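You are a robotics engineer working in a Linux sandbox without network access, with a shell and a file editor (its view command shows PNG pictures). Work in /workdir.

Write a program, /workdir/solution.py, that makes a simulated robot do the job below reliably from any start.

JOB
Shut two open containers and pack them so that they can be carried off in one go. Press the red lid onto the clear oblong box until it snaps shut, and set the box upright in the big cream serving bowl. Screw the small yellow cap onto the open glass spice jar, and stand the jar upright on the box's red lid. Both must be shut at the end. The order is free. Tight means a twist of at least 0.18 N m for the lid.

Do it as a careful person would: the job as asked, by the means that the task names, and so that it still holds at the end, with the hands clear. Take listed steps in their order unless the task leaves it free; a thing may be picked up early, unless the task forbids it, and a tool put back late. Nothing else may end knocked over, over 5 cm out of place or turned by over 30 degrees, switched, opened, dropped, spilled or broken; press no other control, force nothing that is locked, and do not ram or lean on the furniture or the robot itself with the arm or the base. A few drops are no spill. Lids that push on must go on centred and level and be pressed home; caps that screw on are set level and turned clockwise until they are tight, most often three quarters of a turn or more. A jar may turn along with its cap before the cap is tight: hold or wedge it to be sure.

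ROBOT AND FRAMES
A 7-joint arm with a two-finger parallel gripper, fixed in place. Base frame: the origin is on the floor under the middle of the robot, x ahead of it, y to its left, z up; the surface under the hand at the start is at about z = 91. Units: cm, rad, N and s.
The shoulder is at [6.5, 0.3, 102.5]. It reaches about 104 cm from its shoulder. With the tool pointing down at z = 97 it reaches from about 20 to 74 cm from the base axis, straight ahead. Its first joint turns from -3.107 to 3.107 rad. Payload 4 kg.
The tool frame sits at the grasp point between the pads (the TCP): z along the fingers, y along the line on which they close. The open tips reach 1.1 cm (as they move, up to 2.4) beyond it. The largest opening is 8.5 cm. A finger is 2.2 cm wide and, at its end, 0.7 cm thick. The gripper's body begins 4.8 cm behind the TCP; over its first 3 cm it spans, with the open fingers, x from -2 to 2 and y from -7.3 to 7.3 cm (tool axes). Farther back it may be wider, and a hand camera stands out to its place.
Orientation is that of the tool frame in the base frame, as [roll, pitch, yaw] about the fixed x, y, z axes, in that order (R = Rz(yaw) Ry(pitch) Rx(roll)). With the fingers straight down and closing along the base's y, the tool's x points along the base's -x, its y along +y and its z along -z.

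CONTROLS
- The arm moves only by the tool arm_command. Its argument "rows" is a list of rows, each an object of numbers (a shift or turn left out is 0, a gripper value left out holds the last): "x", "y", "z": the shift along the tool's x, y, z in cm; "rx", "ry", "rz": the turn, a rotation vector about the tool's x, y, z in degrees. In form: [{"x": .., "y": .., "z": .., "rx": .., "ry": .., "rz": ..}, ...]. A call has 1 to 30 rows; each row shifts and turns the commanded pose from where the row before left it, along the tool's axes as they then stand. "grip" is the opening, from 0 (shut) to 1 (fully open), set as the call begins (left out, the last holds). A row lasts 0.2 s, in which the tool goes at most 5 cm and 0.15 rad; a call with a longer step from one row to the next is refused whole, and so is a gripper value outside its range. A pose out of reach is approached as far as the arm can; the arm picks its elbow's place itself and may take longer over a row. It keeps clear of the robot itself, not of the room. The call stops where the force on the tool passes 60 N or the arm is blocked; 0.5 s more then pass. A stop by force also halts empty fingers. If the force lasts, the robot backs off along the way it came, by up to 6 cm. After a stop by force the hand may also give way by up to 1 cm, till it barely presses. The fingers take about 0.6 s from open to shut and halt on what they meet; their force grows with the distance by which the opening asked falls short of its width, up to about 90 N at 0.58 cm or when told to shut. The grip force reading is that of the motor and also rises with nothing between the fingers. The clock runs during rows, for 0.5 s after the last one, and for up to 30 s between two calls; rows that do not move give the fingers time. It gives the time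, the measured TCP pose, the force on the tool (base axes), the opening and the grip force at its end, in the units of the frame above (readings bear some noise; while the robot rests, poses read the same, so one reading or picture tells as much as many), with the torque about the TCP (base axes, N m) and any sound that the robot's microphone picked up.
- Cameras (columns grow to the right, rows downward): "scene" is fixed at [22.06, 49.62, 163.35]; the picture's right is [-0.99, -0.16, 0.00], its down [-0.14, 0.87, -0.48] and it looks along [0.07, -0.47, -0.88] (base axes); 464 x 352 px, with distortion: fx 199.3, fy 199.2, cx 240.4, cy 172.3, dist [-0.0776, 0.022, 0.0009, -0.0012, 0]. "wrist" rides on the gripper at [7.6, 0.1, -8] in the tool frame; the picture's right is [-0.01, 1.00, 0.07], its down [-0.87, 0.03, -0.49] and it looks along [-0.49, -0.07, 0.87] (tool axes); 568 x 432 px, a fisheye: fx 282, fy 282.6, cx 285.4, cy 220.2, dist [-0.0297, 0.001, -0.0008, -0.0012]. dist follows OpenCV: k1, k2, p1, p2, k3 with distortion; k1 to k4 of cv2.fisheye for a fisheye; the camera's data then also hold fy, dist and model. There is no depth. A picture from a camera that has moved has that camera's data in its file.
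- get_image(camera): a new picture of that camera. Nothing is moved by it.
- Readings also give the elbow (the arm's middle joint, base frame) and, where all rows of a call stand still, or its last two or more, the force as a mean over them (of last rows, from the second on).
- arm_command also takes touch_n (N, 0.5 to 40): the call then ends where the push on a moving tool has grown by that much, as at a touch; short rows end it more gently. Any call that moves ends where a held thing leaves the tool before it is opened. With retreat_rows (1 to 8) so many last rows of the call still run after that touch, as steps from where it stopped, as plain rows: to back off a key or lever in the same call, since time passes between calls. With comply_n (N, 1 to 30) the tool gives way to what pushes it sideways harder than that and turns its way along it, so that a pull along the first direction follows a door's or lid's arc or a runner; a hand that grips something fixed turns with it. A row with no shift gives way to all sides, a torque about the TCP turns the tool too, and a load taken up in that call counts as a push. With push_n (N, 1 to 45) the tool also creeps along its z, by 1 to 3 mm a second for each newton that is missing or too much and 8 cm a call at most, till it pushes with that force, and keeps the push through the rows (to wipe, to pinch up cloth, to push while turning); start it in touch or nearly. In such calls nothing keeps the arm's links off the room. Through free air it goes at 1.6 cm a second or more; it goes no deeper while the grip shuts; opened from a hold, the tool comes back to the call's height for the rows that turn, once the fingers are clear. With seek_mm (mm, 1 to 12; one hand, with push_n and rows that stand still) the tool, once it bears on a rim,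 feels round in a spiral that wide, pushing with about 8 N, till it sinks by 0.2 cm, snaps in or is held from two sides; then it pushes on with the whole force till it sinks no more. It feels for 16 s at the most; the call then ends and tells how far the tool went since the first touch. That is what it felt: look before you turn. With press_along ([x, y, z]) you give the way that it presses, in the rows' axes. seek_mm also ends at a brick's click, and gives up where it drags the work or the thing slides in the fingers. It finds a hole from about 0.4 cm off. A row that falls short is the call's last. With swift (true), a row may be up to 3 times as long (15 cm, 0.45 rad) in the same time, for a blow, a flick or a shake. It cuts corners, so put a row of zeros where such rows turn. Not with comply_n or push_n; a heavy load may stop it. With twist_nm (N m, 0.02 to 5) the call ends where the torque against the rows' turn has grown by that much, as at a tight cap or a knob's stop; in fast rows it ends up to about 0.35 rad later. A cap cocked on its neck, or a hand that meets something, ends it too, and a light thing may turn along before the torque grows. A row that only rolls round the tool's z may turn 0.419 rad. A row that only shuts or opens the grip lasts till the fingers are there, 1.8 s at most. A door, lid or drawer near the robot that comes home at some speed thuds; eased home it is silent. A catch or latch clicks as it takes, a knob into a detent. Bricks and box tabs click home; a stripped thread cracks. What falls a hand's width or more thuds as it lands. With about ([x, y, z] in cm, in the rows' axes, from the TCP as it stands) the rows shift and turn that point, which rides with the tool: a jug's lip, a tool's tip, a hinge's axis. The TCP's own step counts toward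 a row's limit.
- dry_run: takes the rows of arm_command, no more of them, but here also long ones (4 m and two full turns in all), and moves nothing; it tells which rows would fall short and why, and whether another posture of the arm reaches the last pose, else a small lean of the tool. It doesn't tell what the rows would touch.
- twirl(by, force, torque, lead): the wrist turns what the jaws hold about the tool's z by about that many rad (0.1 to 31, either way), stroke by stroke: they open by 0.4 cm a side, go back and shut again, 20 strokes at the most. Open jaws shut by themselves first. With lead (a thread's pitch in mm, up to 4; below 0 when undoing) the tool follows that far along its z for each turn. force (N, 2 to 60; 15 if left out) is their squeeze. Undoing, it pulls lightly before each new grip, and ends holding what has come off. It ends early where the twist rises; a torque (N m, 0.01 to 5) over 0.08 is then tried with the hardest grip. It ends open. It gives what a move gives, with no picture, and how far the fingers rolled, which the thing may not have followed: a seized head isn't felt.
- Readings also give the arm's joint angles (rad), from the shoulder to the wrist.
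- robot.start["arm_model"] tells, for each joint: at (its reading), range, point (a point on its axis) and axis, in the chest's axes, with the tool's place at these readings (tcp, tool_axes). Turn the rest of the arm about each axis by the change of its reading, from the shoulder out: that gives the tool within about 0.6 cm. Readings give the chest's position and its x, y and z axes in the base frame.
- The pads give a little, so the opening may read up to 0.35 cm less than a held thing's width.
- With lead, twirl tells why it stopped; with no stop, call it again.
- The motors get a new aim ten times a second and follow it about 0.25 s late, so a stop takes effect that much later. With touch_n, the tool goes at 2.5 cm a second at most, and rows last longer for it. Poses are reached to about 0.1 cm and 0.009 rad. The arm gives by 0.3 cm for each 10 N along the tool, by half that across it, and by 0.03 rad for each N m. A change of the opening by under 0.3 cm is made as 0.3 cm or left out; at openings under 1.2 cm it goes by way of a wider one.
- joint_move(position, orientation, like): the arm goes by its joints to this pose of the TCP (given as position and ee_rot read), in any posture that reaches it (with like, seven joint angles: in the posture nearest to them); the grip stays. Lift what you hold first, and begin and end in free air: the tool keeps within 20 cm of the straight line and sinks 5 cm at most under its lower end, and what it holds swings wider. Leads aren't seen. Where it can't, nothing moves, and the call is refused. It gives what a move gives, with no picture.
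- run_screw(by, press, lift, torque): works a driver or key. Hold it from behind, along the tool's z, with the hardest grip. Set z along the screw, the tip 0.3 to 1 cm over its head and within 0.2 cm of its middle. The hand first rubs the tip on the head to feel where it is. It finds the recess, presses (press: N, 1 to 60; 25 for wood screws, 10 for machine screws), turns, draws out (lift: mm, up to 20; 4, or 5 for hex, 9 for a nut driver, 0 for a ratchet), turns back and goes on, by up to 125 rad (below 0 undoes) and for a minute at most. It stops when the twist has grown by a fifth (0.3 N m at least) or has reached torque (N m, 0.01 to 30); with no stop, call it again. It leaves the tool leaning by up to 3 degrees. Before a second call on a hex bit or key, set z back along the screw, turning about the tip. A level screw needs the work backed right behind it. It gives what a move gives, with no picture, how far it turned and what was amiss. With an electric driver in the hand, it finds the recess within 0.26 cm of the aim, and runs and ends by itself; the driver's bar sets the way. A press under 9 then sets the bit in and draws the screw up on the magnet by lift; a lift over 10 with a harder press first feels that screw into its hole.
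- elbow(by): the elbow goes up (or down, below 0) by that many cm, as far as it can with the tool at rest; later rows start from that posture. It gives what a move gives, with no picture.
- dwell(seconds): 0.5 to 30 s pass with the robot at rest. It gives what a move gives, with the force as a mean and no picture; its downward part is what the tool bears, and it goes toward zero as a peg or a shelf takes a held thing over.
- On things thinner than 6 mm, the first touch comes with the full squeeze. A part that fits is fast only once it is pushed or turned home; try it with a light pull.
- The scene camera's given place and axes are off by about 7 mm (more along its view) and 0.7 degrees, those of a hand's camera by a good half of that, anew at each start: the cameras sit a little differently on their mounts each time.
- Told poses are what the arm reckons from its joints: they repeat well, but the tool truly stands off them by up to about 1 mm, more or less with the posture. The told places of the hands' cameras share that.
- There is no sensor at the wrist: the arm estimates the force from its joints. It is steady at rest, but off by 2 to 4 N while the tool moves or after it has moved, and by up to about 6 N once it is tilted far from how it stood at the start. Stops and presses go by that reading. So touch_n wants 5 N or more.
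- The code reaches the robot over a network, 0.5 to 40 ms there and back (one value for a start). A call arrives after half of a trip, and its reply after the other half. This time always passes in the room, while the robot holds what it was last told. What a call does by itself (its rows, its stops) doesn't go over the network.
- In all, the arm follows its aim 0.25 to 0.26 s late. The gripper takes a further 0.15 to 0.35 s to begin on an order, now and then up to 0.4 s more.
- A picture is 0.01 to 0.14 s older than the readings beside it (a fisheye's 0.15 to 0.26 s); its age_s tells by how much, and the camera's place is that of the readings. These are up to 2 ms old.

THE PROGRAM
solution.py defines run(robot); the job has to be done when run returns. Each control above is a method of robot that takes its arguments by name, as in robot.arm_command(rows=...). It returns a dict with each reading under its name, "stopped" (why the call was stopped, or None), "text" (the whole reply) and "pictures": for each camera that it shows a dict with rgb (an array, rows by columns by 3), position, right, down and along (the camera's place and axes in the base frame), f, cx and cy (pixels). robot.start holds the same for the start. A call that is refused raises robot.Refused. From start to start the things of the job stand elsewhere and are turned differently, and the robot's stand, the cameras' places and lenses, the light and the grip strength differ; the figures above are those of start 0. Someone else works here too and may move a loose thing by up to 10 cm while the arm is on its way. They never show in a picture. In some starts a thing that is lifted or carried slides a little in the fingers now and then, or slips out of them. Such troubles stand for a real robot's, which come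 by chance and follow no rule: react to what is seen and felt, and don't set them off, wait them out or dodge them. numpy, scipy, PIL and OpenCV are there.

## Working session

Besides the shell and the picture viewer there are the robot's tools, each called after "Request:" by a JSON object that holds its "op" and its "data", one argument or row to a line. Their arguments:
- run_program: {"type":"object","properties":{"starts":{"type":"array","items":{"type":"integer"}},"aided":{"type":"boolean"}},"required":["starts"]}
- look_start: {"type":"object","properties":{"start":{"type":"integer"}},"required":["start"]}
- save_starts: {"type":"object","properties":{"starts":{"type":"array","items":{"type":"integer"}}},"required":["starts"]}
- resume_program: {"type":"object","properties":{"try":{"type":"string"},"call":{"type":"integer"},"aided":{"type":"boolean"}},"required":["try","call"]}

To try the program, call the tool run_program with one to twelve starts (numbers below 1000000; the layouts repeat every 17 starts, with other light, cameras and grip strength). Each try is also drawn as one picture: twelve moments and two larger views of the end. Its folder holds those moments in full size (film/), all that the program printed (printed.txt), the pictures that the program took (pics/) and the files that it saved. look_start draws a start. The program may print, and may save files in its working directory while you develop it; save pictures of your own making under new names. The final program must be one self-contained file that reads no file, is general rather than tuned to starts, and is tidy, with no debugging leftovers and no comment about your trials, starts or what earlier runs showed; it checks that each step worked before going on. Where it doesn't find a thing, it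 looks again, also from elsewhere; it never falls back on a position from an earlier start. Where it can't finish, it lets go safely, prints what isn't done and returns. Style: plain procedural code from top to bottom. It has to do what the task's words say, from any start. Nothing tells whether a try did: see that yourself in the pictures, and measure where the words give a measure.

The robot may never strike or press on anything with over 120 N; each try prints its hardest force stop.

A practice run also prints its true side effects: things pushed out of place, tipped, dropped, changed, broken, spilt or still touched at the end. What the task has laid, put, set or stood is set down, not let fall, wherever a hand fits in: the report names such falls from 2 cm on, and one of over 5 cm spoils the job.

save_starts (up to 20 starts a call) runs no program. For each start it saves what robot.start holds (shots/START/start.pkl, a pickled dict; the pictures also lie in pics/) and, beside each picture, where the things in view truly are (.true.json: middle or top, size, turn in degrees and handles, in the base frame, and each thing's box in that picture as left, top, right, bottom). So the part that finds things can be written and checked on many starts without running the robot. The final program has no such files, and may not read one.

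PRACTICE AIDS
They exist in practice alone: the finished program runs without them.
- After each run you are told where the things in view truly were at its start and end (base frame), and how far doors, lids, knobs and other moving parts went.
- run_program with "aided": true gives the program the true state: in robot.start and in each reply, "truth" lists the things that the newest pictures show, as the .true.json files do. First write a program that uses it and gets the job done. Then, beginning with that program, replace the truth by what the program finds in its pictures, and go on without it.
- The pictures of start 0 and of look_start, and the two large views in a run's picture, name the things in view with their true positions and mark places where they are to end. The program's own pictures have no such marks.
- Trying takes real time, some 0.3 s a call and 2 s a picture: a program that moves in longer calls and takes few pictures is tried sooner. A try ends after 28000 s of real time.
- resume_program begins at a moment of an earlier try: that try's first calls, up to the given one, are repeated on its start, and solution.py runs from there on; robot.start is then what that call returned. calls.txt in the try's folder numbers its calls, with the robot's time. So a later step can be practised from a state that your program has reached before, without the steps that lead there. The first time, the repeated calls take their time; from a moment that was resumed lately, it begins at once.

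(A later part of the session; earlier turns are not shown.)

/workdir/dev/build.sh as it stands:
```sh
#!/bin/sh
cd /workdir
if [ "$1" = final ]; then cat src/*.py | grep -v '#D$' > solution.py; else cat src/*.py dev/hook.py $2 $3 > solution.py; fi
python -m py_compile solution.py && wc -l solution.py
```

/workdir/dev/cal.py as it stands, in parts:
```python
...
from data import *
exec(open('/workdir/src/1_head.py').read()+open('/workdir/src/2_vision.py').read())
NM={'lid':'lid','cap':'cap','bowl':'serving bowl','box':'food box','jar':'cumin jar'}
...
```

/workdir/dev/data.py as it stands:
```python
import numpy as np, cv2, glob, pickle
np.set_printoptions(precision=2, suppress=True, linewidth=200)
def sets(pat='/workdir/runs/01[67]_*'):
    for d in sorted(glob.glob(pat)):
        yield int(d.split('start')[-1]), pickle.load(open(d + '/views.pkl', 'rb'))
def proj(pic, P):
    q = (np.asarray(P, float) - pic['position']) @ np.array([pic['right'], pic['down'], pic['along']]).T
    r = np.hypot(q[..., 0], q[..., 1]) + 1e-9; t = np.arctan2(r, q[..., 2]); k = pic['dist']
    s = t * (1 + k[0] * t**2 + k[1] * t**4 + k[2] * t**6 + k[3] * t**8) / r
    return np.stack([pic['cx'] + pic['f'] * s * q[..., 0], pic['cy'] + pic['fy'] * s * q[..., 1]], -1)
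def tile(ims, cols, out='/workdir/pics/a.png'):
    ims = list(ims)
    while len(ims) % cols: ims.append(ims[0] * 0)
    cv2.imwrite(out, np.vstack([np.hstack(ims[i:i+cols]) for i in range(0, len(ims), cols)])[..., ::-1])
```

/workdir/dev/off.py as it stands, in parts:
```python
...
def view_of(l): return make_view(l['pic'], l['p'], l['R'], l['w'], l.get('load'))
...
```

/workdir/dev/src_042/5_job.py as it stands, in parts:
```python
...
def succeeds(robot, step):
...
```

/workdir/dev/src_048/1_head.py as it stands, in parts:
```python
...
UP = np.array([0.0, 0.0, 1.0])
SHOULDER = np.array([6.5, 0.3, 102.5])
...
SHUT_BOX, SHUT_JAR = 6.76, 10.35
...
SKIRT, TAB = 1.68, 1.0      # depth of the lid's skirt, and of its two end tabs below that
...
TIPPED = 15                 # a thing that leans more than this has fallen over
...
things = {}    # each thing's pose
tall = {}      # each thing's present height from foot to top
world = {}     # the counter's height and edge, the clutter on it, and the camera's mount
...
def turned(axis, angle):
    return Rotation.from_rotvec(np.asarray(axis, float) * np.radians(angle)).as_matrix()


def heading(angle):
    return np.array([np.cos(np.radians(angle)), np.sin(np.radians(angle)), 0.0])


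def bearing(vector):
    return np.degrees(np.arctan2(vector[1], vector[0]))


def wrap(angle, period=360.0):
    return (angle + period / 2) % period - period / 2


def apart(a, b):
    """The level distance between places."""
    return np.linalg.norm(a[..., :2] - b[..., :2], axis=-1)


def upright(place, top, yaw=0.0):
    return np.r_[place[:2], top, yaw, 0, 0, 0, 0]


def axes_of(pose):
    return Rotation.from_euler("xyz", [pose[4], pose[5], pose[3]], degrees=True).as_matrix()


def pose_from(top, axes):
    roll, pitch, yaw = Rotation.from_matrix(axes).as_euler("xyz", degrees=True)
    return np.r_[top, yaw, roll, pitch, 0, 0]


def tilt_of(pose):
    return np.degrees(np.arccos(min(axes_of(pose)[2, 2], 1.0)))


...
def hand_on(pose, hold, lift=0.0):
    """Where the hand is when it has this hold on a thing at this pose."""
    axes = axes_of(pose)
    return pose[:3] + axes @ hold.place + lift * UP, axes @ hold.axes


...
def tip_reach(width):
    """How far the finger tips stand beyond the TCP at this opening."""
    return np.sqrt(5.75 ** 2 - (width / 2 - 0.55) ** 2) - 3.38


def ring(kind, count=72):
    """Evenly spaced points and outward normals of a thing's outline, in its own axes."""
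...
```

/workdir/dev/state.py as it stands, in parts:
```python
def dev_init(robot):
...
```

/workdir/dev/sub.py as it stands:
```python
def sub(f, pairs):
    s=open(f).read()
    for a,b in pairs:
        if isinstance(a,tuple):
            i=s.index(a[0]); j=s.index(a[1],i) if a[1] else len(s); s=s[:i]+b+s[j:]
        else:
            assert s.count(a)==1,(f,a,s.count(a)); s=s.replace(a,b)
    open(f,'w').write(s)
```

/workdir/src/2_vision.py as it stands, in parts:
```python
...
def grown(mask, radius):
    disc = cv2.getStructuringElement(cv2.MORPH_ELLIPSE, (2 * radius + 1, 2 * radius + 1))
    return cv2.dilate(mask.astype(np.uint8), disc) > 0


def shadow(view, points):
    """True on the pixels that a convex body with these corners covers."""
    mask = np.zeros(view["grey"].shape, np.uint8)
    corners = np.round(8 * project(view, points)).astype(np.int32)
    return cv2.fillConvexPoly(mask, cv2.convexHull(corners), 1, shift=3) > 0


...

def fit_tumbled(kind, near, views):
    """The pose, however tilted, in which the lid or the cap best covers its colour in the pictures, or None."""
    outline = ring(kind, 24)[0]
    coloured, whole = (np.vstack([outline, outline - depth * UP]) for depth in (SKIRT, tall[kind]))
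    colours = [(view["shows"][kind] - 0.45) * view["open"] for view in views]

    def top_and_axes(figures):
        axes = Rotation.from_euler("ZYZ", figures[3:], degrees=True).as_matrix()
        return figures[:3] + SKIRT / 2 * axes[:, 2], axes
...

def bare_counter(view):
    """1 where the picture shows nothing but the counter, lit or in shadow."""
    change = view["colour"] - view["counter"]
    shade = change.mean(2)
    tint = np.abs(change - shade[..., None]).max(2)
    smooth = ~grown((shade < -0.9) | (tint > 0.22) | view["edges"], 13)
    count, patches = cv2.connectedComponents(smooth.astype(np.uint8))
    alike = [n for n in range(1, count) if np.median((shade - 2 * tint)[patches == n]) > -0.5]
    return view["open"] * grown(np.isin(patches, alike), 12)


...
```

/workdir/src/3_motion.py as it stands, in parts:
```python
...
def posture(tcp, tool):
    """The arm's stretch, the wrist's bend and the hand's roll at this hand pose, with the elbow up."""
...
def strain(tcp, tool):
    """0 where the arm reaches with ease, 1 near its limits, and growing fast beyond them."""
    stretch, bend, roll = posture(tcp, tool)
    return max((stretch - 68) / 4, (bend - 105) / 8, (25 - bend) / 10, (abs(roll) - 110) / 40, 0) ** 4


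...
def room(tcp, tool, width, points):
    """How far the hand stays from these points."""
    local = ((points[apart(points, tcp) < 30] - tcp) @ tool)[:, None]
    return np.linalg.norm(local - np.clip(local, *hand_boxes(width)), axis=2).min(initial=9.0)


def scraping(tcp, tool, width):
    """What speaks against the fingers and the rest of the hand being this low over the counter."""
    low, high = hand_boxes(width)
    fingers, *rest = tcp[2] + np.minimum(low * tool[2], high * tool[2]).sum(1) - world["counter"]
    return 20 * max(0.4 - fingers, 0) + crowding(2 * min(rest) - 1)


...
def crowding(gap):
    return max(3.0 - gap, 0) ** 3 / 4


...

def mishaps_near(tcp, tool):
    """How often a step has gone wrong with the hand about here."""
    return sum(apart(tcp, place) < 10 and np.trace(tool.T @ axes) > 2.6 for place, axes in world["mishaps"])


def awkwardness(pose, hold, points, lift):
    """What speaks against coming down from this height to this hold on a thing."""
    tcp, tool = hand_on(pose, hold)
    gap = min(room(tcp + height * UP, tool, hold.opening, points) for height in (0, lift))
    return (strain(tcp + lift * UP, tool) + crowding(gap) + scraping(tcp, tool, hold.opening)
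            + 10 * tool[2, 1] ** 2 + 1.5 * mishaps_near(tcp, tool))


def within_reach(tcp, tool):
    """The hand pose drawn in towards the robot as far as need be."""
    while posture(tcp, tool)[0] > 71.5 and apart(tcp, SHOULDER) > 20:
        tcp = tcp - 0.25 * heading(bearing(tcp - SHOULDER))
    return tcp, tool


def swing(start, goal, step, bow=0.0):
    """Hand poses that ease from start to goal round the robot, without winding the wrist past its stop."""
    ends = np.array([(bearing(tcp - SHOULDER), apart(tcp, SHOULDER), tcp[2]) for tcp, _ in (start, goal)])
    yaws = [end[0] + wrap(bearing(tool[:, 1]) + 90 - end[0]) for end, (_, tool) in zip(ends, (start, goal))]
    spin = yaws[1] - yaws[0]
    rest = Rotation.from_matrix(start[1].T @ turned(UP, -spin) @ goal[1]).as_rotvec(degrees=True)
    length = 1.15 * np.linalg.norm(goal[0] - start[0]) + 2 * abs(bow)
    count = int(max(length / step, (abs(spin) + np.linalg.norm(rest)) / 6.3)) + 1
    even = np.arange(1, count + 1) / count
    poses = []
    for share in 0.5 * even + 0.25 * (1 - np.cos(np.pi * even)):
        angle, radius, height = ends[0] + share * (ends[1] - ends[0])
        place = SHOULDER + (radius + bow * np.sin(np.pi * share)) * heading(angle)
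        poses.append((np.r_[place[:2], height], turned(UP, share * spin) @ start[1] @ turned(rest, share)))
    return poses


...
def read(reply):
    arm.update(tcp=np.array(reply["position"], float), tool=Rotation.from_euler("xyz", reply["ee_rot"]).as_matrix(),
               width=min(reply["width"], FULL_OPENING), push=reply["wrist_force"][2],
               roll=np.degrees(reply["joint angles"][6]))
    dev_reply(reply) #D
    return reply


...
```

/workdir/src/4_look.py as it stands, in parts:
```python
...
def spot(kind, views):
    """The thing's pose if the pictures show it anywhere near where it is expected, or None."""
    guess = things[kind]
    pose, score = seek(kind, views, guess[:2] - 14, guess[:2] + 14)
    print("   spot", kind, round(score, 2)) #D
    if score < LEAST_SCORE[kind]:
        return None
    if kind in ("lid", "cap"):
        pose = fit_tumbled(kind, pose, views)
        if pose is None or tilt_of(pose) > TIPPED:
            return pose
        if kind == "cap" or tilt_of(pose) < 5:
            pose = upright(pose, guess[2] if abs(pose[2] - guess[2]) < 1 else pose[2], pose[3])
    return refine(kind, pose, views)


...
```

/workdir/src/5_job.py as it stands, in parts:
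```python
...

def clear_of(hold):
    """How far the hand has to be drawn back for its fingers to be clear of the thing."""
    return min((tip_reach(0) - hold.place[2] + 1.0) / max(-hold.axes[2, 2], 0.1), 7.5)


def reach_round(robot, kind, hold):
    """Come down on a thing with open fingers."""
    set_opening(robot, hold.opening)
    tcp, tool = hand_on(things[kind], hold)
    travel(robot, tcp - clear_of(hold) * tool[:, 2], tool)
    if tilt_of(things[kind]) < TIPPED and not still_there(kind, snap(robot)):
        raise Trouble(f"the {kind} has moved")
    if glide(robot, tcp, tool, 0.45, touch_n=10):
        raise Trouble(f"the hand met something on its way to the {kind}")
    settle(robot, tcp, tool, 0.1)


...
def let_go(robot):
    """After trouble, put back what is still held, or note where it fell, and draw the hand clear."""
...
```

View /workdir/dev/show.png

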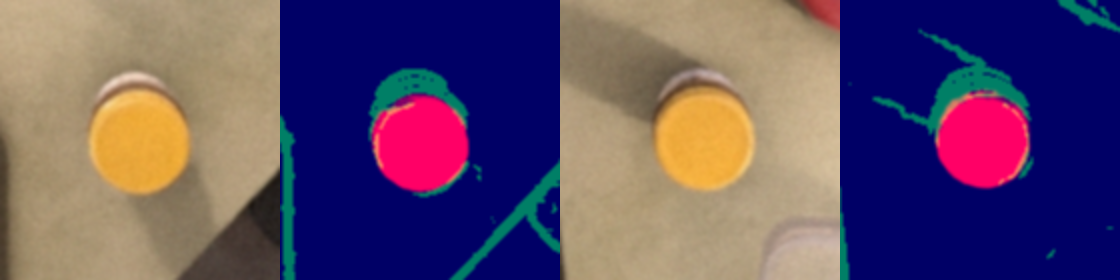

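```bash
cd /workdir && cat > dev/t7.py <<'E'
exec(open('/workdir/dev/off.py').read())
from scipy.optimize import minimize
def pairs(pats):
  for pat in pats:
    for d in sorted(glob.glob('/workdir/runs/'+pat)):
        L=pickle.load(open(d+'/views.pkl','rb')); i=0
        while i<len(L)-1:
            if 'look_at' not in L[i]['stack']: i+=1; continue
            l=L[i]; i+=2; world.update(mount=l['mount'],counter=l['counter']); things.clear(); things.update(l['things']); tall.update(l['tall'])
            eye=(np.array(l['pic']['position'])+L[i-1]['pic']['position'])/2
            kind=min(things,key=lambda k:apart(things[k],eye)+0.3*(k in('bowl','box')))
            if 'stow_jar' in l['stack'] : kind='cap'
            if kind in L[i-1]['truth']: yield d[-11:],i,kind,L[i-1]['truth'],L[i-2:i]
if __name__=='__main__':
  for d,i,kind,T,P in pairs(sys.argv[1:]):
    if kind!='cap': continue
    V=[view_of(p) for p in P]; t=T['cap']; c=np.array(t['centre'])
    cols=[(v["shows"][kind]-0.45)*v["open"] for v in V]; o=ring(kind,24)[0]
    res=[]
    for tilt in (0,30,55,90):
      for free in (0,1):
        def cost(f):
            ax=Rotation.from_euler("ZY",[f[3],tilt],degrees=True).as_matrix(); s=f[4] if free else 0
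            pts=f[:3]+np.vstack([o*(1+s/1.85)+(.84+s)*UP,o*(1+s/1.85)-(.84+s)*UP])@ax.T
            return -sum(g[shadow(v,pts)].sum() for v,g in zip(V,cols))
        r=differential_evolution(cost,[(x-.7,x+.7) for x in c]+[(-180,180),(-.25,.1)],maxiter=25,popsize=8,polish=False,seed=0); res.append((-r.fun,r.x[4]))
    res=np.array(res); print(d,i,t['tilt'],res[0::2,0]/res[0,0],res[1::2,0]/res[1,0],'%.2f'%res[1,1])
E
(python dev/t7.py '053*' '048_start6' & python dev/t7.py '049_start16' '049_start14'; wait)
```

```text
/053_start6 2 90 [1.   0.65 1.92 3.63] [1.   1.03 1.57 1.95] -0.25
/053_start6 4 90 [1.   0.73 1.72 3.26] [1.   1.07 1.53 1.94] -0.25
/053_start6 6 0 [1.   0.95 0.98 0.77] [1.   0.99 0.97 0.76] -0.09
/048_start6 19 0 [1.   0.94 0.99 0.8 ] [1.   1.   0.96 0.75] -0.19
/048_start6 29 0 [1.   0.95 0.98 0.77] [1.   1.   0.97 0.78] -0.07
/048_start6 32 0 [1.   0.95 0.98 0.77] [1.   1.   0.97 0.77] -0.08
/048_start6 53 0 [1.   0.95 0.98 0.78] [1.   0.99 0.97 0.76] -0.10
/048_start6 57 2 [1.   0.94 1.02 0.84] [1.   0.99 0.99 0.76] -0.18
049_start16 19 0 [1.   0.95 0.97 0.72] [1.   0.99 0.97 0.74] -0.03
049_start16 29 0 [1.   0.98 0.98 0.71] [1.   0.99 0.98 0.74] 0.04
049_start16 32 0 [1.   0.99 0.98 0.71] [1.   0.99 0.98 0.74] 0.02
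049_start16 34 0 [1.   0.98 0.98 0.72] [1.   1.   0.97 0.74] -0.03
049_start16 36 0 [1.   0.99 0.98 0.71] [1.   0.98 0.97 0.74] 0.05
049_start16 48 0 [1.   0.98 0.98 0.71] [1.   1.   0.98 0.74] 0.02
049_start16 60 0 [1.   0.96 0.99 0.89] [1.   0.99 0.98 0.92] 0.06
049_start14 19 0 [1.   0.96 0.96 0.69] [1.   0.99 0.96 0.72] -0.01
049_start14 29 0 [1.   0.99 0.98 0.69] [1.   1.   0.98 0.72] 0.07
049_start14 32 0 [1.   0.99 0.98 0.7 ] [1.   0.99 0.98 0.72] 0.05
049_start14 53 0 [1.   1.   0.99 0.71] [1.   0.98 0.98 0.72] 0.06
049_start14 57 1 [1.   0.97 0.99 0.78] [1.   0.96 0.98 0.81] 0.02
```

```bash
cd /workdir && cat > /tmp/e.py <<'E'
import sys; sys.path.insert(0,'/workdir/dev')
from sub import sub
sub('src/2_vision.py', [
 (('def fit_tumbled(','def bare_counter('),'''def fit_tumbled(kind, near, views, most_tilt):
    """The pose in which the lid or the cap best covers its colour in the pictures, and how much it covers."""
    outline = ring(kind, 24)[0]
    coloured, whole = (np.vstack([outline, outline - depth * UP]) for depth in (SKIRT, tall[kind]))
    colours = [(view["shows"][kind] - 0.45) * view["open"] for view in views]
    glass = [(0.04 - 0.08 * grown(~grown(view["edges"], 8), 10)) * view["open"] for view in views]

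    def top_and_axes(figures):
        axes = Rotation.from_euler("ZYZ", figures[3:], degrees=True).as_matrix()
        return figures[:3] + SKIRT / 2 * axes[:, 2], axes

    def covered(top, axes, points, gains):
        return np.concatenate([gain[shadow(view, top + points @ axes.T)] for view, gain in zip(views, gains)])

    def cost(figures):
        top, axes = top_and_axes(figures)
        sunk = max(world["counter"] - top[2] - ((whole if kind == "cap" else coloured) @ axes[2]).min(), 0)
        jar = covered(top, axes, whole, glass).sum() if tall[kind] == SHUT_JAR else 0
        return 500 * sunk - covered(top, axes, coloured, colours).sum() - jar

    bounds = [(x - 4, x + 4) for x in near[:2]] + [(world["counter"], world["counter"] + 20), (-270, 270), (0, most_tilt), (-135, 135)]
    standing = np.r_[near[:3] - SKIRT / 2 * UP, wrap(near[3]), 0, 0]
    best = differential_evolution(cost, bounds, x0=standing, maxiter=80, tol=0.002, polish=False, seed=0).x
    gains = covered(*top_and_axes(best), coloured, colours)
    print("   tumbled", kind, best, "%.2f %.0f" % (gains.mean(), gains.sum())) #D
    return pose_from(*top_and_axes(best)), gains.sum() * (gains.sum() > 0.2 * len(gains))


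'''),
])
sub('src/4_look.py', [
 ('''        pose = fit_tumbled(kind, pose, views)
        if pose is None or tilt_of(pose) > TIPPED:
            return pose
        if kind == "cap" or tilt_of(pose) < 5:
            pose = upright(pose, guess[2] if abs(pose[2] - guess[2]) < 1 else pose[2], pose[3])
''','''        (level, level_gain), (pose, gain) = (fit_tumbled(kind, pose, views, most_tilt) for most_tilt in (1, 92))
        if max(gain, level_gain) <= 0:
            return None
        if tilt_of(pose) < 5 or gain < (1.08 if kind == "cap" else 1.01) * level_gain:
            pose = upright(level, guess[2] if abs(level[2] - guess[2]) < 1 else level[2], level[3])
        elif tilt_of(pose) > TIPPED:
            return pose
'''),
])
s=open('dev/t4.py').read()
open('dev/t4.py','w').write('''exec(open('/workdir/dev/t7.py').read().split("if __name__")[0])
E={'cap':[], 'lid':[]}
for d,i,kind,T,P in pairs(sys.argv[1:]):
    if kind not in E: continue
    t=T[kind]; t0=time.time(); q=spot(kind,[view_of(p) for p in P])
    if q is None: print(d,i,kind,'NONE'); continue
    e=np.r_[apart(q[:3]-.85*axes_of(q)[:,2],np.array(t['centre'])),(q[:3]-.85*axes_of(q)[:,2])[2]-t['centre'][2],tilt_of(q)-t['tilt'],time.time()-t0]; E[kind].append(e)
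    if e[0]>.6 or abs(e[1])>.9 or abs(e[2])>4 or t['tilt']>10: print(d,i,kind,e,t['tilt'], 'jar' in T and round(wrap(bearing(axes_of(q)[:,2])-bearing(np.array(t['centre'])-T['jar']['centre']))))
for k in E:
    if E[k]: print(k,len(E[k]),np.min(E[k],0),np.mean(E[k],0),np.max(E[k],0))
''')
E
python /tmp/e.py; export OMP_NUM_THREADS=1; (python dev/t4.py '05[23]*' '045_start6' '048*' '049_start5' > /tmp/a.txt & python dev/t4.py '049_start1*' '049_start[38]' > /tmp/b.txt; wait); cat /tmp/a.txt /tmp/b.txt; python -c "
import pickle; m=pickle.load(open('shots/6/start.pkl','rb'))['arm_model']; print(str(m)[:100]); import re; print(re.findall(r\"'range': \[[^]]*\]\",str(m)))"
```

```text
/052_start6 2 cap [ 0.27  0.2  -2.33  8.51] 90 -11
/052_start6 4 cap [ 0.22  0.3  -2.93  9.06] 90 -11
/052_start6 6 cap [ 0.23  0.09 -1.65  8.95] 90 -9
/052_start6 8 cap [ 0.16  0.25 -2.48  8.92] 90 -10
/053_start6 2 cap [ 0.25  0.46 -3.87  8.43] 90 -11
/053_start6 4 cap [ 0.21  0.07 -1.52  8.24] 90 -9
/045_start6 39 cap [ 0.21  0.4  -3.39  7.95] 90 -9
/045_start6 51 cap [ 0.17 -0.14 -0.28  8.06] 90 -4
/048_start6 57 cap [ 0.2  -0.93 -2.    3.1 ] 2 45
/049_start5 48 lid [ 0.11 -0.39 -0.31  2.84] 20 4
/049_start5 53 lid [ 0.07 -0.4   0.02  2.04] 22 3
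cap 37 [ 0.   -0.93 -3.87  1.75] [ 0.12  0.11 -0.71  4.11] [0.27 0.46 0.   9.06]
lid 25 [ 0.01 -0.4  -0.66  2.04] [0.07 0.1  0.31 2.72] [0.14 0.61 1.27 3.29]
049_start16 60 cap NONE
cap 40 [ 0.01 -0.12 -2.    1.5 ] [ 0.08  0.08 -0.17  2.66] [0.21 0.51 0.   3.78]
lid 24 [ 0.01 -0.21 -0.83  2.51] [0.06 0.1  0.28 2.94] [0.12 0.83 0.99 3.5 ]
{'at': [-0.23894, 0.23876, 0.49079, 1.37061, -0.11397, 1.55736, -2.42234], 'range': [[-3.05433, 3.05
["'range': [[-3.05433, 3.05433]"]
```

```bash
cd /workdir && cat > /tmp/e.py <<'E'
import sys; sys.path.insert(0,'/workdir/dev')
from sub import sub
sub('src/2_vision.py', [('(0.04 - 0.08 * grown','(0.02 - 0.04 * grown')])
sub('src/3_motion.py', [
 (('''    tcp, tool = hand_on(pose, hold)
    gap = min''','def swing('),'''    tcp, tool = hand_on(pose, hold)
    places = tcp, tcp + lift * UP, tcp - clear_of(hold) * tool[:, 2]
    cost = max(strain(place, tool) + crowding(room(place, tool, hold.opening, points)) for place in places)
    return cost + scraping(tcp, tool, hold.opening) + 10 * tool[2, 1] ** 2 + 1.5 * mishaps_near(tcp, tool)


def within_reach(tcp, tool):
    """The hand pose drawn in towards the robot, and leaned out from it, as far as need be."""
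    angle = bearing(tcp - SHOULDER)
    while posture(tcp, tool)[0] > 71.5 and apart(tcp, SHOULDER) > 20:
        tcp = tcp - 0.25 * heading(angle)
    return tcp, turned(heading(angle - 90), 0.6 * max(posture(tcp, tool)[1] - 112, 0)) @ tool


'''),
 ('def mishaps_near(','''def clear_of(hold):
    """How far the hand has to be drawn back for its fingers to be clear of the thing."""
    return min((tip_reach(0) - hold.place[2] + 1.0) / max(-hold.axes[2, 2], 0.1), 7.5)


def mishaps_near('''),
])
sub('src/5_job.py', [(('def clear_of(','def reach_round('),'')])
E
python /tmp/e.py && cat > dev/x11.py <<'E'

def dev_run(robot):
    T, out = dev_init(robot)
    for _ in range(3):
        if succeeds(robot, find_cap): break
        let_go(robot)
    out(T["cap"]["centre"], T["cap"]["tilt"], things["cap"])
E
dev/build.sh dev dev/state.py dev/x11.py
```

```text
1522 solution.py
```

Request:
{"op": "resume_program", "data": {
  "try": "045_start6",
  "call": 173,
  "aided": true
}}

```text
start 6: the program ran to its end; ended at 443 s after 31 calls; force stops 0; side effects: none; picture: runs/054_start6/film.png
truly, at the start (base frame, cm): food box middle [60.1, -0.6, 93.2], turned 87.0 degrees; serving bowl top [55.8, -30.0, 91.0], turned -6.0 degrees; cumin jar middle [47.3, 7.7, 95.2], turned 43.0 degrees; lid middle [59.5, 25.9, 92.0], turned -55.0 degrees; serving bowl middle [55.8, -30.0, 95.2], turned -6.0 degrees; lid middle [48.4, -12.1, 91.1], turned -80.0 degrees
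truly, at the end (base frame, cm): food box middle [60.1, -0.6, 93.2], turned 87.0 degrees; cumin jar middle [53.0, 13.0, 95.2], turned 112.0 degrees; lid middle [59.4, 25.9, 92.0], turned -55.0 degrees; lid middle [53.0, 13.0, 99.6], turned 50.0 degrees; salt shaker middle [76.1, 6.9, 94.6], turned -58.0 degrees; pepper mill head middle [79.9, 16.2, 104.5], turned to 0.0 degrees (shut 0.0, open 360.0); pepper mill middle [79.9, 16.2, 96.1], turned -47.0 degrees; potato masher middle [77.3, 39.1, 93.2], turned 110.0 degrees; serving bowl middle [55.8, -30.0, 95.2], turned -6.0 degrees; fork middle [88.9, 33.4, 91.2], turned 88.0 degrees
truly, parts that move: pepper mill head turns from 0 (shut) to 360 (open) degrees: 0 at the start, 0 to 0 on the way, 0 at the end
[53.0, 13.0, 99.6] 0 [ 53.1   13.05 100.65 154.58   0.     0.     0.     0.  ]
CHECK tilted cap [53.31 18.76 92.48] 88 {'name': 'lid', 'centre': [53.2, 17.7, 92.3], 'size': [3.9, 3.9, 1.8], 'yaw': -173.0, 'tilt': 90, 'foot_top_z': [90.3, 94.4]}
CHECK tilted cap [53.21 18.71 92.3 ] 89 {'name': 'lid', 'centre': [53.2, 17.7, 92.3], 'size': [3.9, 3.9, 1.8], 'yaw': -173.0, 'tilt': 90, 'foot_top_z': [90.3, 94.4]}
end t 442.8 pictures 6 cpu 23
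```

```bash
cd /workdir && dev/build.sh dev
```

```text
1505 solution.py
```

Request:
{"op": "run_program", "data": {
  "starts": [13,15,16,20,21,22,23,24],
  "aided": true
}}

```text
start 13: the program ran to its end; ended at 604 s after 287 calls; force stops 0; side effects: none; picture: runs/055_start13/film.png
truly, at the start (base frame, cm): food box middle [63.1, 1.2, 93.0], turned -13.0 degrees; serving bowl top [54.7, -30.8, 90.8], turned -1.0 degrees; cumin jar middle [49.7, -0.8, 95.0], turned -105.0 degrees; lid middle [61.8, 21.8, 91.9], turned -68.0 degrees; pepper mill head middle [78.4, 11.2, 104.3], turned to 0.0 degrees (shut 0.0, open 360.0)
truly, at the end (base frame, cm): cumin jar middle [54.7, -30.8, 103.8], turned 127.0 degrees; lid middle [54.6, -30.7, 98.3], turned -30.0 degrees; lid middle [54.8, -30.9, 108.2], turned 87.0 degrees; serving bowl middle [54.6, -30.8, 95.0], turned -1.0 degrees
truly, parts that move: pepper mill head turns from 0 (shut) to 360 (open) degrees: 0 at the start, 0 to 0 on the way, 0 at the end; citrus press lever turns from 143 (shut) to 0 (open) degrees: -0 at the start, -0 to -0 on the way, -0 at the end
  CHECK cap touch t 195.8 [49.72 -0.83 12.54] F [-1.8, -2.1, 1.0] Mz -0.02 w 3.89 q7 3 [0. 0.] ('jar', [49.6, -0.8, 95.0], -105.0, 0) ('cap', [49.8, -0.8, 100.9], 126.0, 
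  CHECK cap touch t 203.7 [49.69 -0.71 12.51] F [-2.0, -0.8, 1.6] Mz 0.01 w 3.89 q7 3 [-0.01  0.  ] ('jar', [49.6, -0.8, 95.0], -105.0, 0) ('cap', [49.7, -0.7, 100.9], 12
  CHECK cap touch t 214.4 [49.61 -0.73 11.39] F [-0.8, -1.7, -0.1] Mz 0.14 w 3.89 q7 3 [0. 0.] ('jar', [49.6, -0.7, 95.0], -105.0, 0) ('cap', [49.6, -0.7, 99.8], 126.0, 0
CHECK twist 0.55 stopped in row 5: the torque grew  
Done.
end t 603.5 pictures 54 cpu 46

start 15: the program ran to its end; ended at 636 s after 292 calls; force stops 0; side effects: none; picture: runs/055_start15/film.png
truly, at the start (base frame, cm): food box middle [51.1, 8.8, 93.9], turned -161.0 degrees; serving bowl top [53.2, -31.2, 91.7], turned 71.0 degrees; cumin jar middle [79.6, -5.7, 95.9], turned 114.0 degrees; lid middle [49.9, 34.0, 92.7], turned -47.0 degrees; pepper mill head middle [64.8, 20.5, 105.2], turned to 0.0 degrees (shut 0.0, open 360.0)
truly, at the end (base frame, cm): food box middle [53.0, -31.3, 96.4], turned 150.0 degrees; cumin jar middle [52.9, -31.1, 104.7], turned -77.0 degrees; lid middle [53.0, -31.2, 99.3], turned -30.0 degrees; lid middle [53.0, -31.0, 109.2], turned 172.0 degrees; serving bowl middle [53.0, -31.2, 95.9], turned 71.0 degrees
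truly, parts that move: pepper mill head turns from 0 (shut) to 360 (open) degrees: 0 at the start, 0 to 0 on the way, 0 at the end; citrus press lever turns from 143 (shut) to 0 (open) degrees: -0 at the start, -0 to -0 on the way, -0 at the end
CHECK twist 0.55 stopped in row 21: the torque grew 
Done.
end t 635.5 pictures 57 cpu 50

start 16: the program ran to its end; ended at 737 s after 336 calls; force stops 0; side effects: none; picture: runs/055_start16/film.png
truly, at the start (base frame, cm): food box middle [72.0, 3.9, 93.9], turned 149.0 degrees; serving bowl top [50.4, -24.5, 91.7], turned -77.0 degrees; cumin jar middle [71.7, -23.2, 95.9], turned -83.0 degrees; lid middle [52.9, 27.9, 92.8], turned -42.0 degrees; lid middle [47.6, -1.4, 91.8], turned -97.0 degrees; serving bowl middle [50.4, -24.5, 95.9], turned -77.0 degrees; pepper mill head middle [66.5, 22.5, 105.2], turned to 0.0 degrees (shut 0.0, open 360.0); pepper mill middle [66.5, 22.5, 96.9], turned -96.0 degrees
truly, at the end (base frame, cm): food box middle [50.2, -24.5, 96.4], turned 149.0 degrees; cumin jar middle [50.3, -24.5, 104.7], turned 174.0 degrees; lid middle [50.2, -24.5, 99.3], turned -31.0 degrees; lid middle [50.4, -24.5, 109.2], turned 81.0 degrees; serving bowl middle [50.4, -24.5, 95.9], turned -77.0 degrees
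truly, parts that move: pepper mill head turns from 0 (shut) to 360 (open) degrees: 0 at the start, 0 to 0 on the way, 0 at the end; kitchen scale tare button slides from 0 (shut) to 2 (open) mm: -0 at the start, -0 to -0 on the way, -0 at the end; citrus press lever turns from 143 (shut) to 0 (open) degrees: -0 at the start, -0 to -0 on the way, -0 at the end
   SLID cap [-5.94  3.62  6.33] tilt 7 t 425.6 w 3.77
TROUBLE tighten stopped in row 12: the held thing left the tool; the commanded pose is now the measured one
   SLID cap [-0.34 -1.04 -0.11] tilt 0 t 427.1 w 3.77
CHECK twist 0.55 stopped in row 7: the torque grew  
Done.
end t 737.2 pictures 65 cpu 55

start 20: the program ran to its end; ended at 630 s after 292 calls; force stops 0; side effects: none; picture: runs/055_start20/film.png
truly, at the start (base frame, cm): food box middle [49.3, 12.6, 94.7], turned 85.0 degrees; serving bowl top [54.2, -21.2, 92.5], turned 88.0 degrees; cumin jar middle [70.7, 9.2, 96.7], turned 56.0 degrees; lid middle [49.5, 34.3, 93.5], turned -120.0 degrees; pepper mill head middle [64.7, 22.6, 106.0], turned to 0.0 degrees (shut 0.0, open 360.0)
truly, at the end (base frame, cm): food box middle [54.1, -21.2, 97.2], turned -14.0 degrees; serving bowl top [54.2, -21.2, 92.5], turned 88.0 degrees; cumin jar middle [54.3, -21.3, 105.5], turned 163.0 degrees; lid middle [54.2, -21.2, 100.1], turned 166.0 degrees; lid middle [54.4, -21.3, 110.0], turned -129.0 degrees; serving bowl middle [54.2, -21.2, 96.7], turned 88.0 degrees
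truly, parts that move: pepper mill head turns from 0 (shut) to 360 (open) degrees: 0 at the start, 0 to 0 on the way, 0 at the end; kitchen scale tare button slides from 0 (shut) to 2 (open) mm: -0 at the start, -0 to -0 on the way, -0 at the end; citrus press lever turns from 143 (shut) to 0 (open) degrees: -0 at the start, -0 to -0 on the way, -0 at the end
CHECK twist 0.55 stopped in row 12: the torque grew 
Done.
end t 630.3 pictures 57 cpu 51

start 21: the program ran to its end; ended at 480 s after 221 calls; force stops 0; side effects: food box tipped; picture: runs/055_start21/film.png
truly, at the start (base frame, cm): food box middle [60.2, -2.5, 93.8], turned 91.0 degrees; cumin jar middle [70.2, -5.9, 95.8], turned 1.0 degrees; lid middle [42.8, 30.0, 92.6], turned -102.0 degrees; lid middle [50.8, -14.2, 91.7], turned -104.0 degrees; pepper mill head middle [66.2, 19.3, 105.1], turned to 0.0 degrees (shut 0.0, open 360.0); pepper mill middle [66.2, 19.3, 96.7], turned -122.0 degrees; salt shaker middle [72.0, 10.1, 95.2], turned -100.0 degrees
truly, at the end (base frame, cm): food box middle [56.6, 3.2, 94.8], turned 94.0 degrees; cumin jar middle [47.2, -0.1, 95.8], turned 176.0 degrees; lid middle [42.8, 30.0, 92.6], turned -102.0 degrees; lid middle [47.2, -0.1, 100.2], turned 116.0 degrees; pepper mill head middle [66.2, 19.3, 105.1], turned to 0.0 degrees (shut 0.0, open 360.0); pepper mill middle [66.2, 19.3, 96.7], turned -122.0 degrees; salt shaker middle [72.0, 10.1, 95.2], turned -100.0 degrees; potato masher middle [70.3, 37.6, 93.8], turned 114.0 degrees; fork middle [81.0, 30.7, 91.9], turned 91.0 degrees; citrus press lever middle [94.7, -7.7, 103.8], turned to -0.0 degrees (shut 143.0, open 0.0)
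truly, parts that move: pepper mill head turns from 0 (shut) to 360 (open) degrees: 0 at the start, 0 to 0 on the way, 0 at the end; citrus press lever turns from 143 (shut) to 0 (open) degrees: -0 at the start, -0 to -0 on the way, -0 at the end
   MOVED box [60.2, -2.5, 93.8] 91.0 -> [52.1, 2.3, 93.8] 91.0 0 t 123.6 tcp [ 67.64  -3.12 113.36]
   MOVED box [52.1, 2.3, 93.8] 91.0 -> [56.6, 3.2, 94.8] 94.0 81 t 153.1 tcp [47.06  0.05 98.25]
TROUBLE lost sight of box {'name': 'food box', 'centre': [56.6, 3.2, 94.8], 'size': [16.2, 9.0, 6.1], 'yaw': 94.0, 'tilt': 81, 'foot_top_z': [89.9, 99.8]}
TROUBLE lost sight of box {'name': 'food box', 'centre': [56.6, 3.2, 94.8], 'size': [16.2, 9.0, 6.1], 'yaw': 94.0, 'tilt': 81, 'foot_top_z': [89.9, 99.8]}
TROUBLE lost sight of box {'name': 'food box', 'centre': [56.6, 3.2, 94.8], 'size': [16.2, 9.0, 6.1], 'yaw': 94.0, 'tilt': 81, 'foot_top_z': [89.9, 99.8]}
TROUBLE gave up (dev)
end t 479.6 pictures 58 cpu 41

start 22: the program ran to its end; ended at 266 s after 116 calls; force stops 0; side effects: none; picture: runs/055_start22/film.png
truly, at the start (base frame, cm): food box middle [54.8, 5.7, 94.8], turned -145.0 degrees; serving bowl top [50.1, -36.1, 92.6], turned 98.0 degrees; cumin jar middle [64.6, -15.3, 96.8], turned 79.0 degrees; lid middle [51.0, 25.7, 93.6], turned -66.0 degrees; serving bowl middle [50.1, -36.1, 96.8], turned 98.0 degrees; lid middle [53.9, -9.4, 92.7], turned -78.0 degrees
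truly, at the end (base frame, cm): food box middle [54.8, 5.7, 94.8], turned -145.0 degrees; cumin jar middle [64.6, -15.3, 96.8], turned 79.0 degrees; lid middle [51.1, 25.9, 93.6], turned -66.0 degrees; pepper mill head middle [71.4, 13.7, 106.1], turned to 0.0 degrees (shut 0.0, open 360.0); pepper mill middle [71.4, 13.7, 97.7], turned -105.0 degrees; salt shaker middle [70.7, 5.0, 96.2], turned -132.0 degrees; lid middle [53.9, -9.4, 92.7], turned -78.0 degrees
truly, parts that move: pepper mill head turns from 0 (shut) to 360 (open) degrees: 0 at the start, 0 to 0 on the way, 0 at the end; kitchen scale tare button slides from 0 (shut) to 2 (open) mm: -0 at the start, -0 to -0 on the way, -0 at the end; citrus press lever turns from 143 (shut) to 0 (open) degrees: -0 at the start, -0 to -0 on the way, -0 at the end
TROUBLE feel_counter the lid is not as high as it looks
TROUBLE feel_counter the lid is not as high as it looks
TROUBLE feel_counter the lid is not as high as it looks
TROUBLE feel_counter the lid is not as high as it looks
TROUBLE feel_counter the lid is not as high as it looks
TROUBLE feel_counter the lid is not as high as it looks
Not done: feel the counter's height, set the cap on the jar, screw the cap down, tighten the cap, shut the box, set the box in the bowl, stand the jar on the box
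end t 265.9 pictures 32 cpu 30

start 23: the program ran to its end; ended at 616 s after 282 calls; force stops 0; side effects: none; picture: runs/055_start23/film.png
truly, at the start (base frame, cm): food box middle [60.1, -0.6, 93.2], turned 87.0 degrees; serving bowl top [55.8, -30.0, 91.0], turned -6.0 degrees; cumin jar middle [47.3, 7.7, 95.2], turned 43.0 degrees; lid middle [59.5, 26.0, 92.0], turned -55.0 degrees; lid middle [48.4, -12.1, 91.1], turned -80.0 degrees
truly, at the end (base frame, cm): food box middle [55.6, -30.0, 95.7], turned -29.0 degrees; cumin jar middle [55.9, -30.2, 104.0], turned -170.0 degrees; lid middle [55.7, -30.0, 98.6], turned -29.0 degrees; lid middle [56.0, -30.1, 108.5], turned 126.0 degrees; serving bowl middle [55.8, -30.0, 95.2], turned -6.0 degrees
truly, parts that move: pepper mill head turns from 0 (shut) to 360 (open) degrees: 0 at the start, 0 to 0 on the way, 0 at the end; citrus press lever turns from 143 (shut) to 0 (open) degrees: -0 at the start, -0 to -0 on the way, -0 at the end
CHECK hidden cap
CHECK twist 0.55 no stop 
CHECK twist 0.48 stopped in row 20: the torque grew 
Done.
end t 616.2 pictures 54 cpu 46

start 24: the program ran to its end; ended at 675 s after 312 calls; force stops 0; side effects: none; picture: runs/055_start24/film.png
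truly, at the start (base frame, cm): food box middle [44.4, 3.2, 93.2], turned 88.0 degrees; serving bowl top [47.3, -36.0, 91.0], turned 167.0 degrees; cumin jar middle [77.8, -8.2, 95.2], turned 39.0 degrees; lid middle [46.7, 23.1, 92.0], turned -78.0 degrees; lid middle [44.8, -13.4, 91.1], turned -125.0 degrees; salt shaker middle [66.9, 6.3, 94.6], turned -140.0 degrees; pepper mill head middle [66.5, 19.1, 104.5], turned to 0.0 degrees (shut 0.0, open 360.0); serving bowl middle [47.3, -36.0, 95.2], turned 167.0 degrees; pepper mill middle [66.5, 19.1, 96.1], turned -97.0 degrees
truly, at the end (base frame, cm): food box middle [45.3, 3.6, 93.2], turned 87.0 degrees; serving bowl top [47.3, -36.0, 91.0], turned 167.0 degrees; cumin jar middle [62.0, -5.9, 95.2], turned -131.0 degrees; lid middle [45.3, 3.6, 96.1], turned -93.0 degrees; lid middle [62.0, -5.9, 99.6], turned 35.0 degrees; pepper mill head middle [66.5, 19.1, 104.5], turned to 0.0 degrees (shut 0.0, open 360.0); salt shaker middle [66.9, 6.3, 94.6], turned -140.0 degrees; pepper mill middle [66.5, 19.1, 96.1], turned -97.0 degrees; potato masher middle [71.5, 30.7, 93.2], turned 116.0 degrees
truly, parts that move: pepper mill head turns from 0 (shut) to 360 (open) degrees: 0 at the start, 0 to 0 on the way, 0 at the end; citrus press lever turns from 143 (shut) to 0 (open) degrees: -0 at the start, -0 to -0 on the way, -0 at the end
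CHECK twist 0.55 stopped in row 4: the torque grew  
TROUBLE shut_box the lid did not snap shut
TROUBLE shut_box the lid did not snap shut
TROUBLE shut_box the lid did not snap shut
TROUBLE shut_box the lid did not snap shut
TROUBLE shut_box the lid did not snap shut
TROUBLE shut_box the lid did not snap shut
Not done: shut the box, set the box in the bowl, stand the jar on the box
end t 674.8 pictures 58 cpu 49
```

```bash
cd /workdir; head -16 runs/055_start22/log.txt | cut -c1-200; echo; awk '/choose lid/{f=1} f{print} /TROUBLE/{exit}' runs/055_start24/log.txt | cut -c1-250; echo;  awk '/touch cap/{f=1} f{print} /down t/{exit}' runs/055_start21/log.txt | cut -c1-220; grep -h MOVED runs/0[345]*/log.txt runs/0[23]*/printed.txt | cut -c1-150 | sort | uniq | head -30
```

```text
 #10 survey lid [50.79 25.75 95.35] err [0.13 0.17 0.85 0.15] [ 0.    0.   -0.02 -0.02] tilt 0
 #10 survey cap [53.79 -9.34 94.47] err [-0.11  0.06  0.87  0.  ] [ 0.    0.   -0.03 -0.04] tilt 0
 #10 survey bowl [ 49.91 -36.06 102.57] err [-0.19  0.04  0.77  0.  ] [0.   0.   0.14 0.14] tilt 0
 #10 survey box [54.4   5.6  98.72] err [-0.38  0.15  0.92  1.  ] [0. 0. 0. 0.] tilt 0
 #10 survey jar [ 64.6  -15.   102.67] err [-0.    0.3   0.87 -0.  ] [0. 0. 0. 0.] tilt 0
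   spot jar 0.48
 #12 refine share 0.77 jar [ 64.47 -15.35 102.67] err [-0.13 -0.05  0.87 -0.  ] [0. 0. 0. 0.] tilt 0
   spot box 0.63
 #14 refine share 1.00 box [54.73  5.62 98.72] err [-0.1  -0.03  0.92 -0.25] [ 0.    0.   -0.04 -0.02] tilt 0
   spot lid 0.99
   tumbled lid [ 50.93  25.78  93.96 166.92   0.13 -52.4 ] 0.54 17328
   tumbled lid [50.95 25.79 93.95 14.27  1.31 99.99] 0.54 17324
 #16 refine share 1.00 lid [50.95 25.75 95.14] err [0.07 0.03 0.64 0.37] [-0.6  -0.17  0.07  0.02] tilt 0
 #17 refine share 1.00 lid [51.02 25.67 95.08] err [-0.03 -0.    0.58 -0.05] [-0.31 -0.74  0.08 -0.04] tilt 0
  touch lid 1.84 t 97.2 [50.98 25.78  3.81] F [1.0, -0.3, 0.5] Mz -0.03 w 0.0 q7 -9 [0.   0.01] ('lid', [51.0, 25.8, 93.6], -66.0, 0) stopped in row 8: the force on the tool chang
TROUBLE feel_counter the lid is not as high as it looks

   choose lid [0.3, 0.3, 0.9, 0.9, 0.9, 0.9]
 #41 refine share 1.00 lid [46.75 23.1  92.89] err [ 0.01  0.05 -0.01 -0.27] [ 1.4   0.07 -0.   -0.03] tilt 0
  touch lid 2.68 t 454.0 [46.72 23.12  4.65] F [0.3, -1.1, 1.0] Mz 0.01 w 0.0 q7 64 [ 0. -0.] ('lid', [46.7, 23.1, 92.0], -78.0, 0) stopped in row 24: the force on the tool chan
   gripped lid 1.2 1.22 12.4
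 #42 refine share 0.86 box [44.51  3.27 96.2 ] err [ 0.03  0.02 -0.    0.14] [0.   0.   0.06 0.16] tilt 0
 #42 in hand share 0.95 lid [ 49.     2.85 100.48] err [ 0.05 -0.   -0.92  0.48] [7.16 0.83 0.   0.  ] tilt 8
 #42    expected lid [ 48.82   2.85 100.58] err [ 0.07 -0.18 -0.82  0.17] [7.88 0.29 0.   0.  ] tilt 8
   stage False [0.   0.   1.04] -1.0 1 box [45.0, 3.6, 93.2] 0 1.22
  released t 477.7 [40.72  3.88 10.48] F [-0.4, 1.0, -2.0] Mz -0.15 w 2.53 q7 77 [-0.01  0.01] ('box', [45.0, 3.6, 93.2], 87.0, 0) ('lid', [45.0, 3.6, 96.2], -94.0, 0) 
 #43 refine share 1.00 lid [44.99  3.43 96.81] err [ 0.17 -0.   -0.29  0.24] [-0.42  1.09  0.2   0.01] tilt 0
   !! t 489.3 ['heard: snap', "stopped in row 24: the force on the tool changed by as much as was asked; the commanded pose now lies on the row's line, as far along as the tool got"]
  touch lid 6.85 t 489.3 [45.01  3.58  8.82] F [0.0, 0.7, 0.3] Mz -0.05 w 0.0 q7 5 [-0.  0.] ('box', [45.0, 3.6, 93.2], 87.0, 0) ('lid', [45.0, 3.6, 96.1], -94.0, 0) stopped in row 24: the force on the tool chan
  pressed t 491.4 [45.01  3.61  8.73] F [-4.8, -1.6, 23.9] Mz 0.01 w 0.0 q7 5 [0.01 0.01] ('box', [45.0, 3.6, 93.2], 87.0, 0) ('lid', [45.0, 3.6, 96.1], -94.0, 0) 
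  pressed t 493.6 [45.02  3.62  8.71] F [-9.6, -2.2, 45.2] Mz 0.0 w 0.0 q7 5 [0.01 0.01] ('box', [45.1, 3.6, 93.2], 87.0, 0) ('lid', [45.1, 3.6, 96.1], -94.0, 0) 
  pressed t 495.7 [45.03  3.62  8.71] F [-9.4, -2.1, 45.1] Mz 0.0 w 0.0 q7 5 [0.01 0.01] ('box', [45.1, 3.6, 93.2], 87.0, 0) ('lid', [45.1, 3.6, 96.1], -94.0, 0) 
TROUBLE shut_box the lid did not snap shut

  touch cap 1.82 t 118.2 [ 50.91 -14.18   4.16] F [-0.6, -0.2, 0.0] Mz 0.08 w 0.0 q7 7 [-0.  0.] ('cap', [50.8, -14.2, 91.7], -104.0, 0) stopped in row 26: the force on the tool chan
   MOVED box [60.2, -2.5, 93.8] 91.0 -> [52.1, 2.3, 93.8] 91.0 0 t 123.6 tcp [ 67.64  -3.12 113.36]
   spot jar 0.52
 #21 refine share 0.78 jar [ 70.16  -6.   100.8 ] err [-0.04 -0.1  -0.   -0.  ] [0. 0. 0. 0.] tilt 0
   choose jar [0.2, 0.1, 3.6, 8.2, 9.6, 80.2]
   gripped jar 4.28 4.28 22.4
   MOVED box [52.1, 2.3, 93.8] 91.0 -> [56.6, 3.2, 94.8] 94.0 81 t 153.1 tcp [47.06  0.05 98.25]
  down t 157.0 [47.04  0.06  6.29] F [-0.3, -2.0, -1.5] Mz 0.13 w 4.28 q7 -48 [0.5 0. ] ('jar', [47.1, 0.0, 95.8], -14.0, 3) stopped in row 13: the force on the tool chan
   MOVED box [45.6, -3.3, 96.8] -42.0 -> [46.8, 2.1, 97.9] -42.0 0 t 235.4 tcp [ 43.95  -1.1  103.68]
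   MOVED box [46.3, -0.7, 96.8] -43.0 -> [46.8, 2.1, 97.9] -43.0 0 t 199.8 tcp [ 43.94  -1.12 103.78]
   MOVED box [46.5, -0.2, 96.9] -41.0 -> [46.9, 2.1, 97.8] -41.0 0 t 253.0 tcp [ 44.13  -1.18 103.62]
   MOVED box [46.6, 1.7, 97.4] -42.0 -> [45.9, -3.1, 94.4] -42.0 1 t 218.8 tcp [ 43.98  -5.22 101.74]
   MOVED box [46.8, -0.2, 96.5] -42.0 -> [46.6, 1.7, 97.4] -42.0 5 t 217.7 tcp [ 43.9   -1.14 103.65]
   MOVED box [46.8, -2.0, 95.8] -42.0 -> [46.8, 0.0, 96.9] -42.0 0 t 242.6 tcp [ 43.93  -3.15 102.68]
   MOVED box [46.8, -2.0, 95.8] -42.0 -> [46.9, 2.1, 98.0] -42.0 0 t 240.4 tcp [ 43.97  -1.13 103.75]
   MOVED box [46.8, -2.0, 95.8] -48.0 -> [46.9, 2.1, 97.9] -48.0 0 t 161.8 tcp [ 43.68  -0.77 103.73]
   MOVED box [46.8, -2.2, 95.8] -42.0 -> [46.9, 0.0, 96.9] -42.0 0 t 297.2 tcp [ 44.    -3.17 102.76]
   MOVED box [46.8, 0.0, 96.9] -40.0 -> [47.0, 2.0, 97.9] -40.0 0 t 315.4 tcp [ 44.23  -1.31 103.68]
   MOVED box [46.8, 0.0, 96.9] -42.0 -> [46.9, 2.0, 97.8] -42.0 0 t 290.0 tcp [ 43.97  -1.24 103.64]
   MOVED box [46.8, 2.0, 97.9] -43.0 -> [46.9, -2.1, 95.9] -43.0 0 t 206.3 tcp [ 44.01  -5.27 101.74]
   MOVED box [46.8, 2.0, 97.9] -43.0 -> [47.0, -2.0, 95.8] -43.0 0 t 203.7 tcp [ 44.09  -5.25 101.62]
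   MOVED box [46.8, 2.1, 97.9] -41.0 -> [46.9, -2.0, 95.9] -41.0 0 t 256.5 tcp [ 44.1   -5.28 101.65]
   MOVED box [46.8, 2.1, 97.9] -42.0 -> [46.9, -2.0, 95.9] -42.0 0 t 236.7 tcp [ 43.94  -5.18 101.7 ]
   MOVED box [46.8, 2.1, 97.9] -42.0 -> [46.9, -2.1, 95.9] -42.0 0 t 293.7 tcp [ 43.98  -5.27 101.68]
   MOVED box [46.8, 2.1, 97.9] -43.0 -> [46.9, -2.1, 95.7] -43.0 0 t 201.1 tcp [ 44.05  -5.28 101.6 ]
   MOVED box [46.8, 2.1, 98.0] -42.0 -> [46.8, -2.2, 95.8] -42.0 0 t 296.3 tcp [ 43.97  -5.35 101.58]
   MOVED box [46.9, -2.0, 95.8] -41.0 -> [46.8, 0.1, 96.9] -41.0 0 t 260.0 tcp [ 44.    -3.17 102.71]
   MOVED box [46.9, -2.0, 95.8] -48.0 -> [46.9, 2.1, 98.0] -48.0 0 t 164.4 tcp [ 43.69  -0.79 103.78]
   MOVED box [46.9, -2.0, 95.9] -41.0 -> [46.8, 2.1, 97.9] -41.0 0 t 255.4 tcp [ 43.96  -1.2  103.68]
   MOVED box [46.9, -2.0, 95.9] -41.0 -> [46.9, 2.1, 98.0] -41.0 0 t 257.8 tcp [ 44.09  -1.17 103.76]
   MOVED box [46.9, -2.0, 95.9] -42.0 -> [46.9, 2.1, 97.9] -42.0 0 t 237.8 tcp [ 44.02  -1.09 103.72]
   MOVED box [46.9, -2.1, 95.7] -43.0 -> [46.8, 2.0, 97.9] -43.0 0 t 202.4 tcp [ 43.9   -1.2  103.75]
   MOVED box [46.9, -2.1, 95.8] -40.0 -> [47.0, 2.0, 97.9] -40.0 0 t 317.8 tcp [ 44.23  -1.27 103.68]
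   MOVED box [46.9, -2.1, 95.8] -42.0 -> [46.9, 0.0, 96.8] -42.0 0 t 278.3 tcp [ 44.09  -3.22 102.64]
   MOVED box [46.9, -2.1, 95.8] -48.0 -> [46.8, 0.1, 96.9] -48.0 0 t 166.6 tcp [ 43.6   -2.79 102.69]
   MOVED box [46.9, -2.1, 95.9] -40.0 -> [46.9, 0.0, 96.8] -40.0 0 t 322.6 tcp [ 44.17  -3.29 102.63]
   MOVED box [46.9, -2.1, 95.9] -40.0 -> [47.0, 2.1, 97.9] -40.0 0 t 320.4 tcp [ 44.24  -1.24 103.67]
   MOVED box [46.9, -2.1, 95.9] -42.0 -> [46.8, 2.1, 97.9] -42.0 0 t 292.4 tcp [ 43.91  -1.14 103.69]
```

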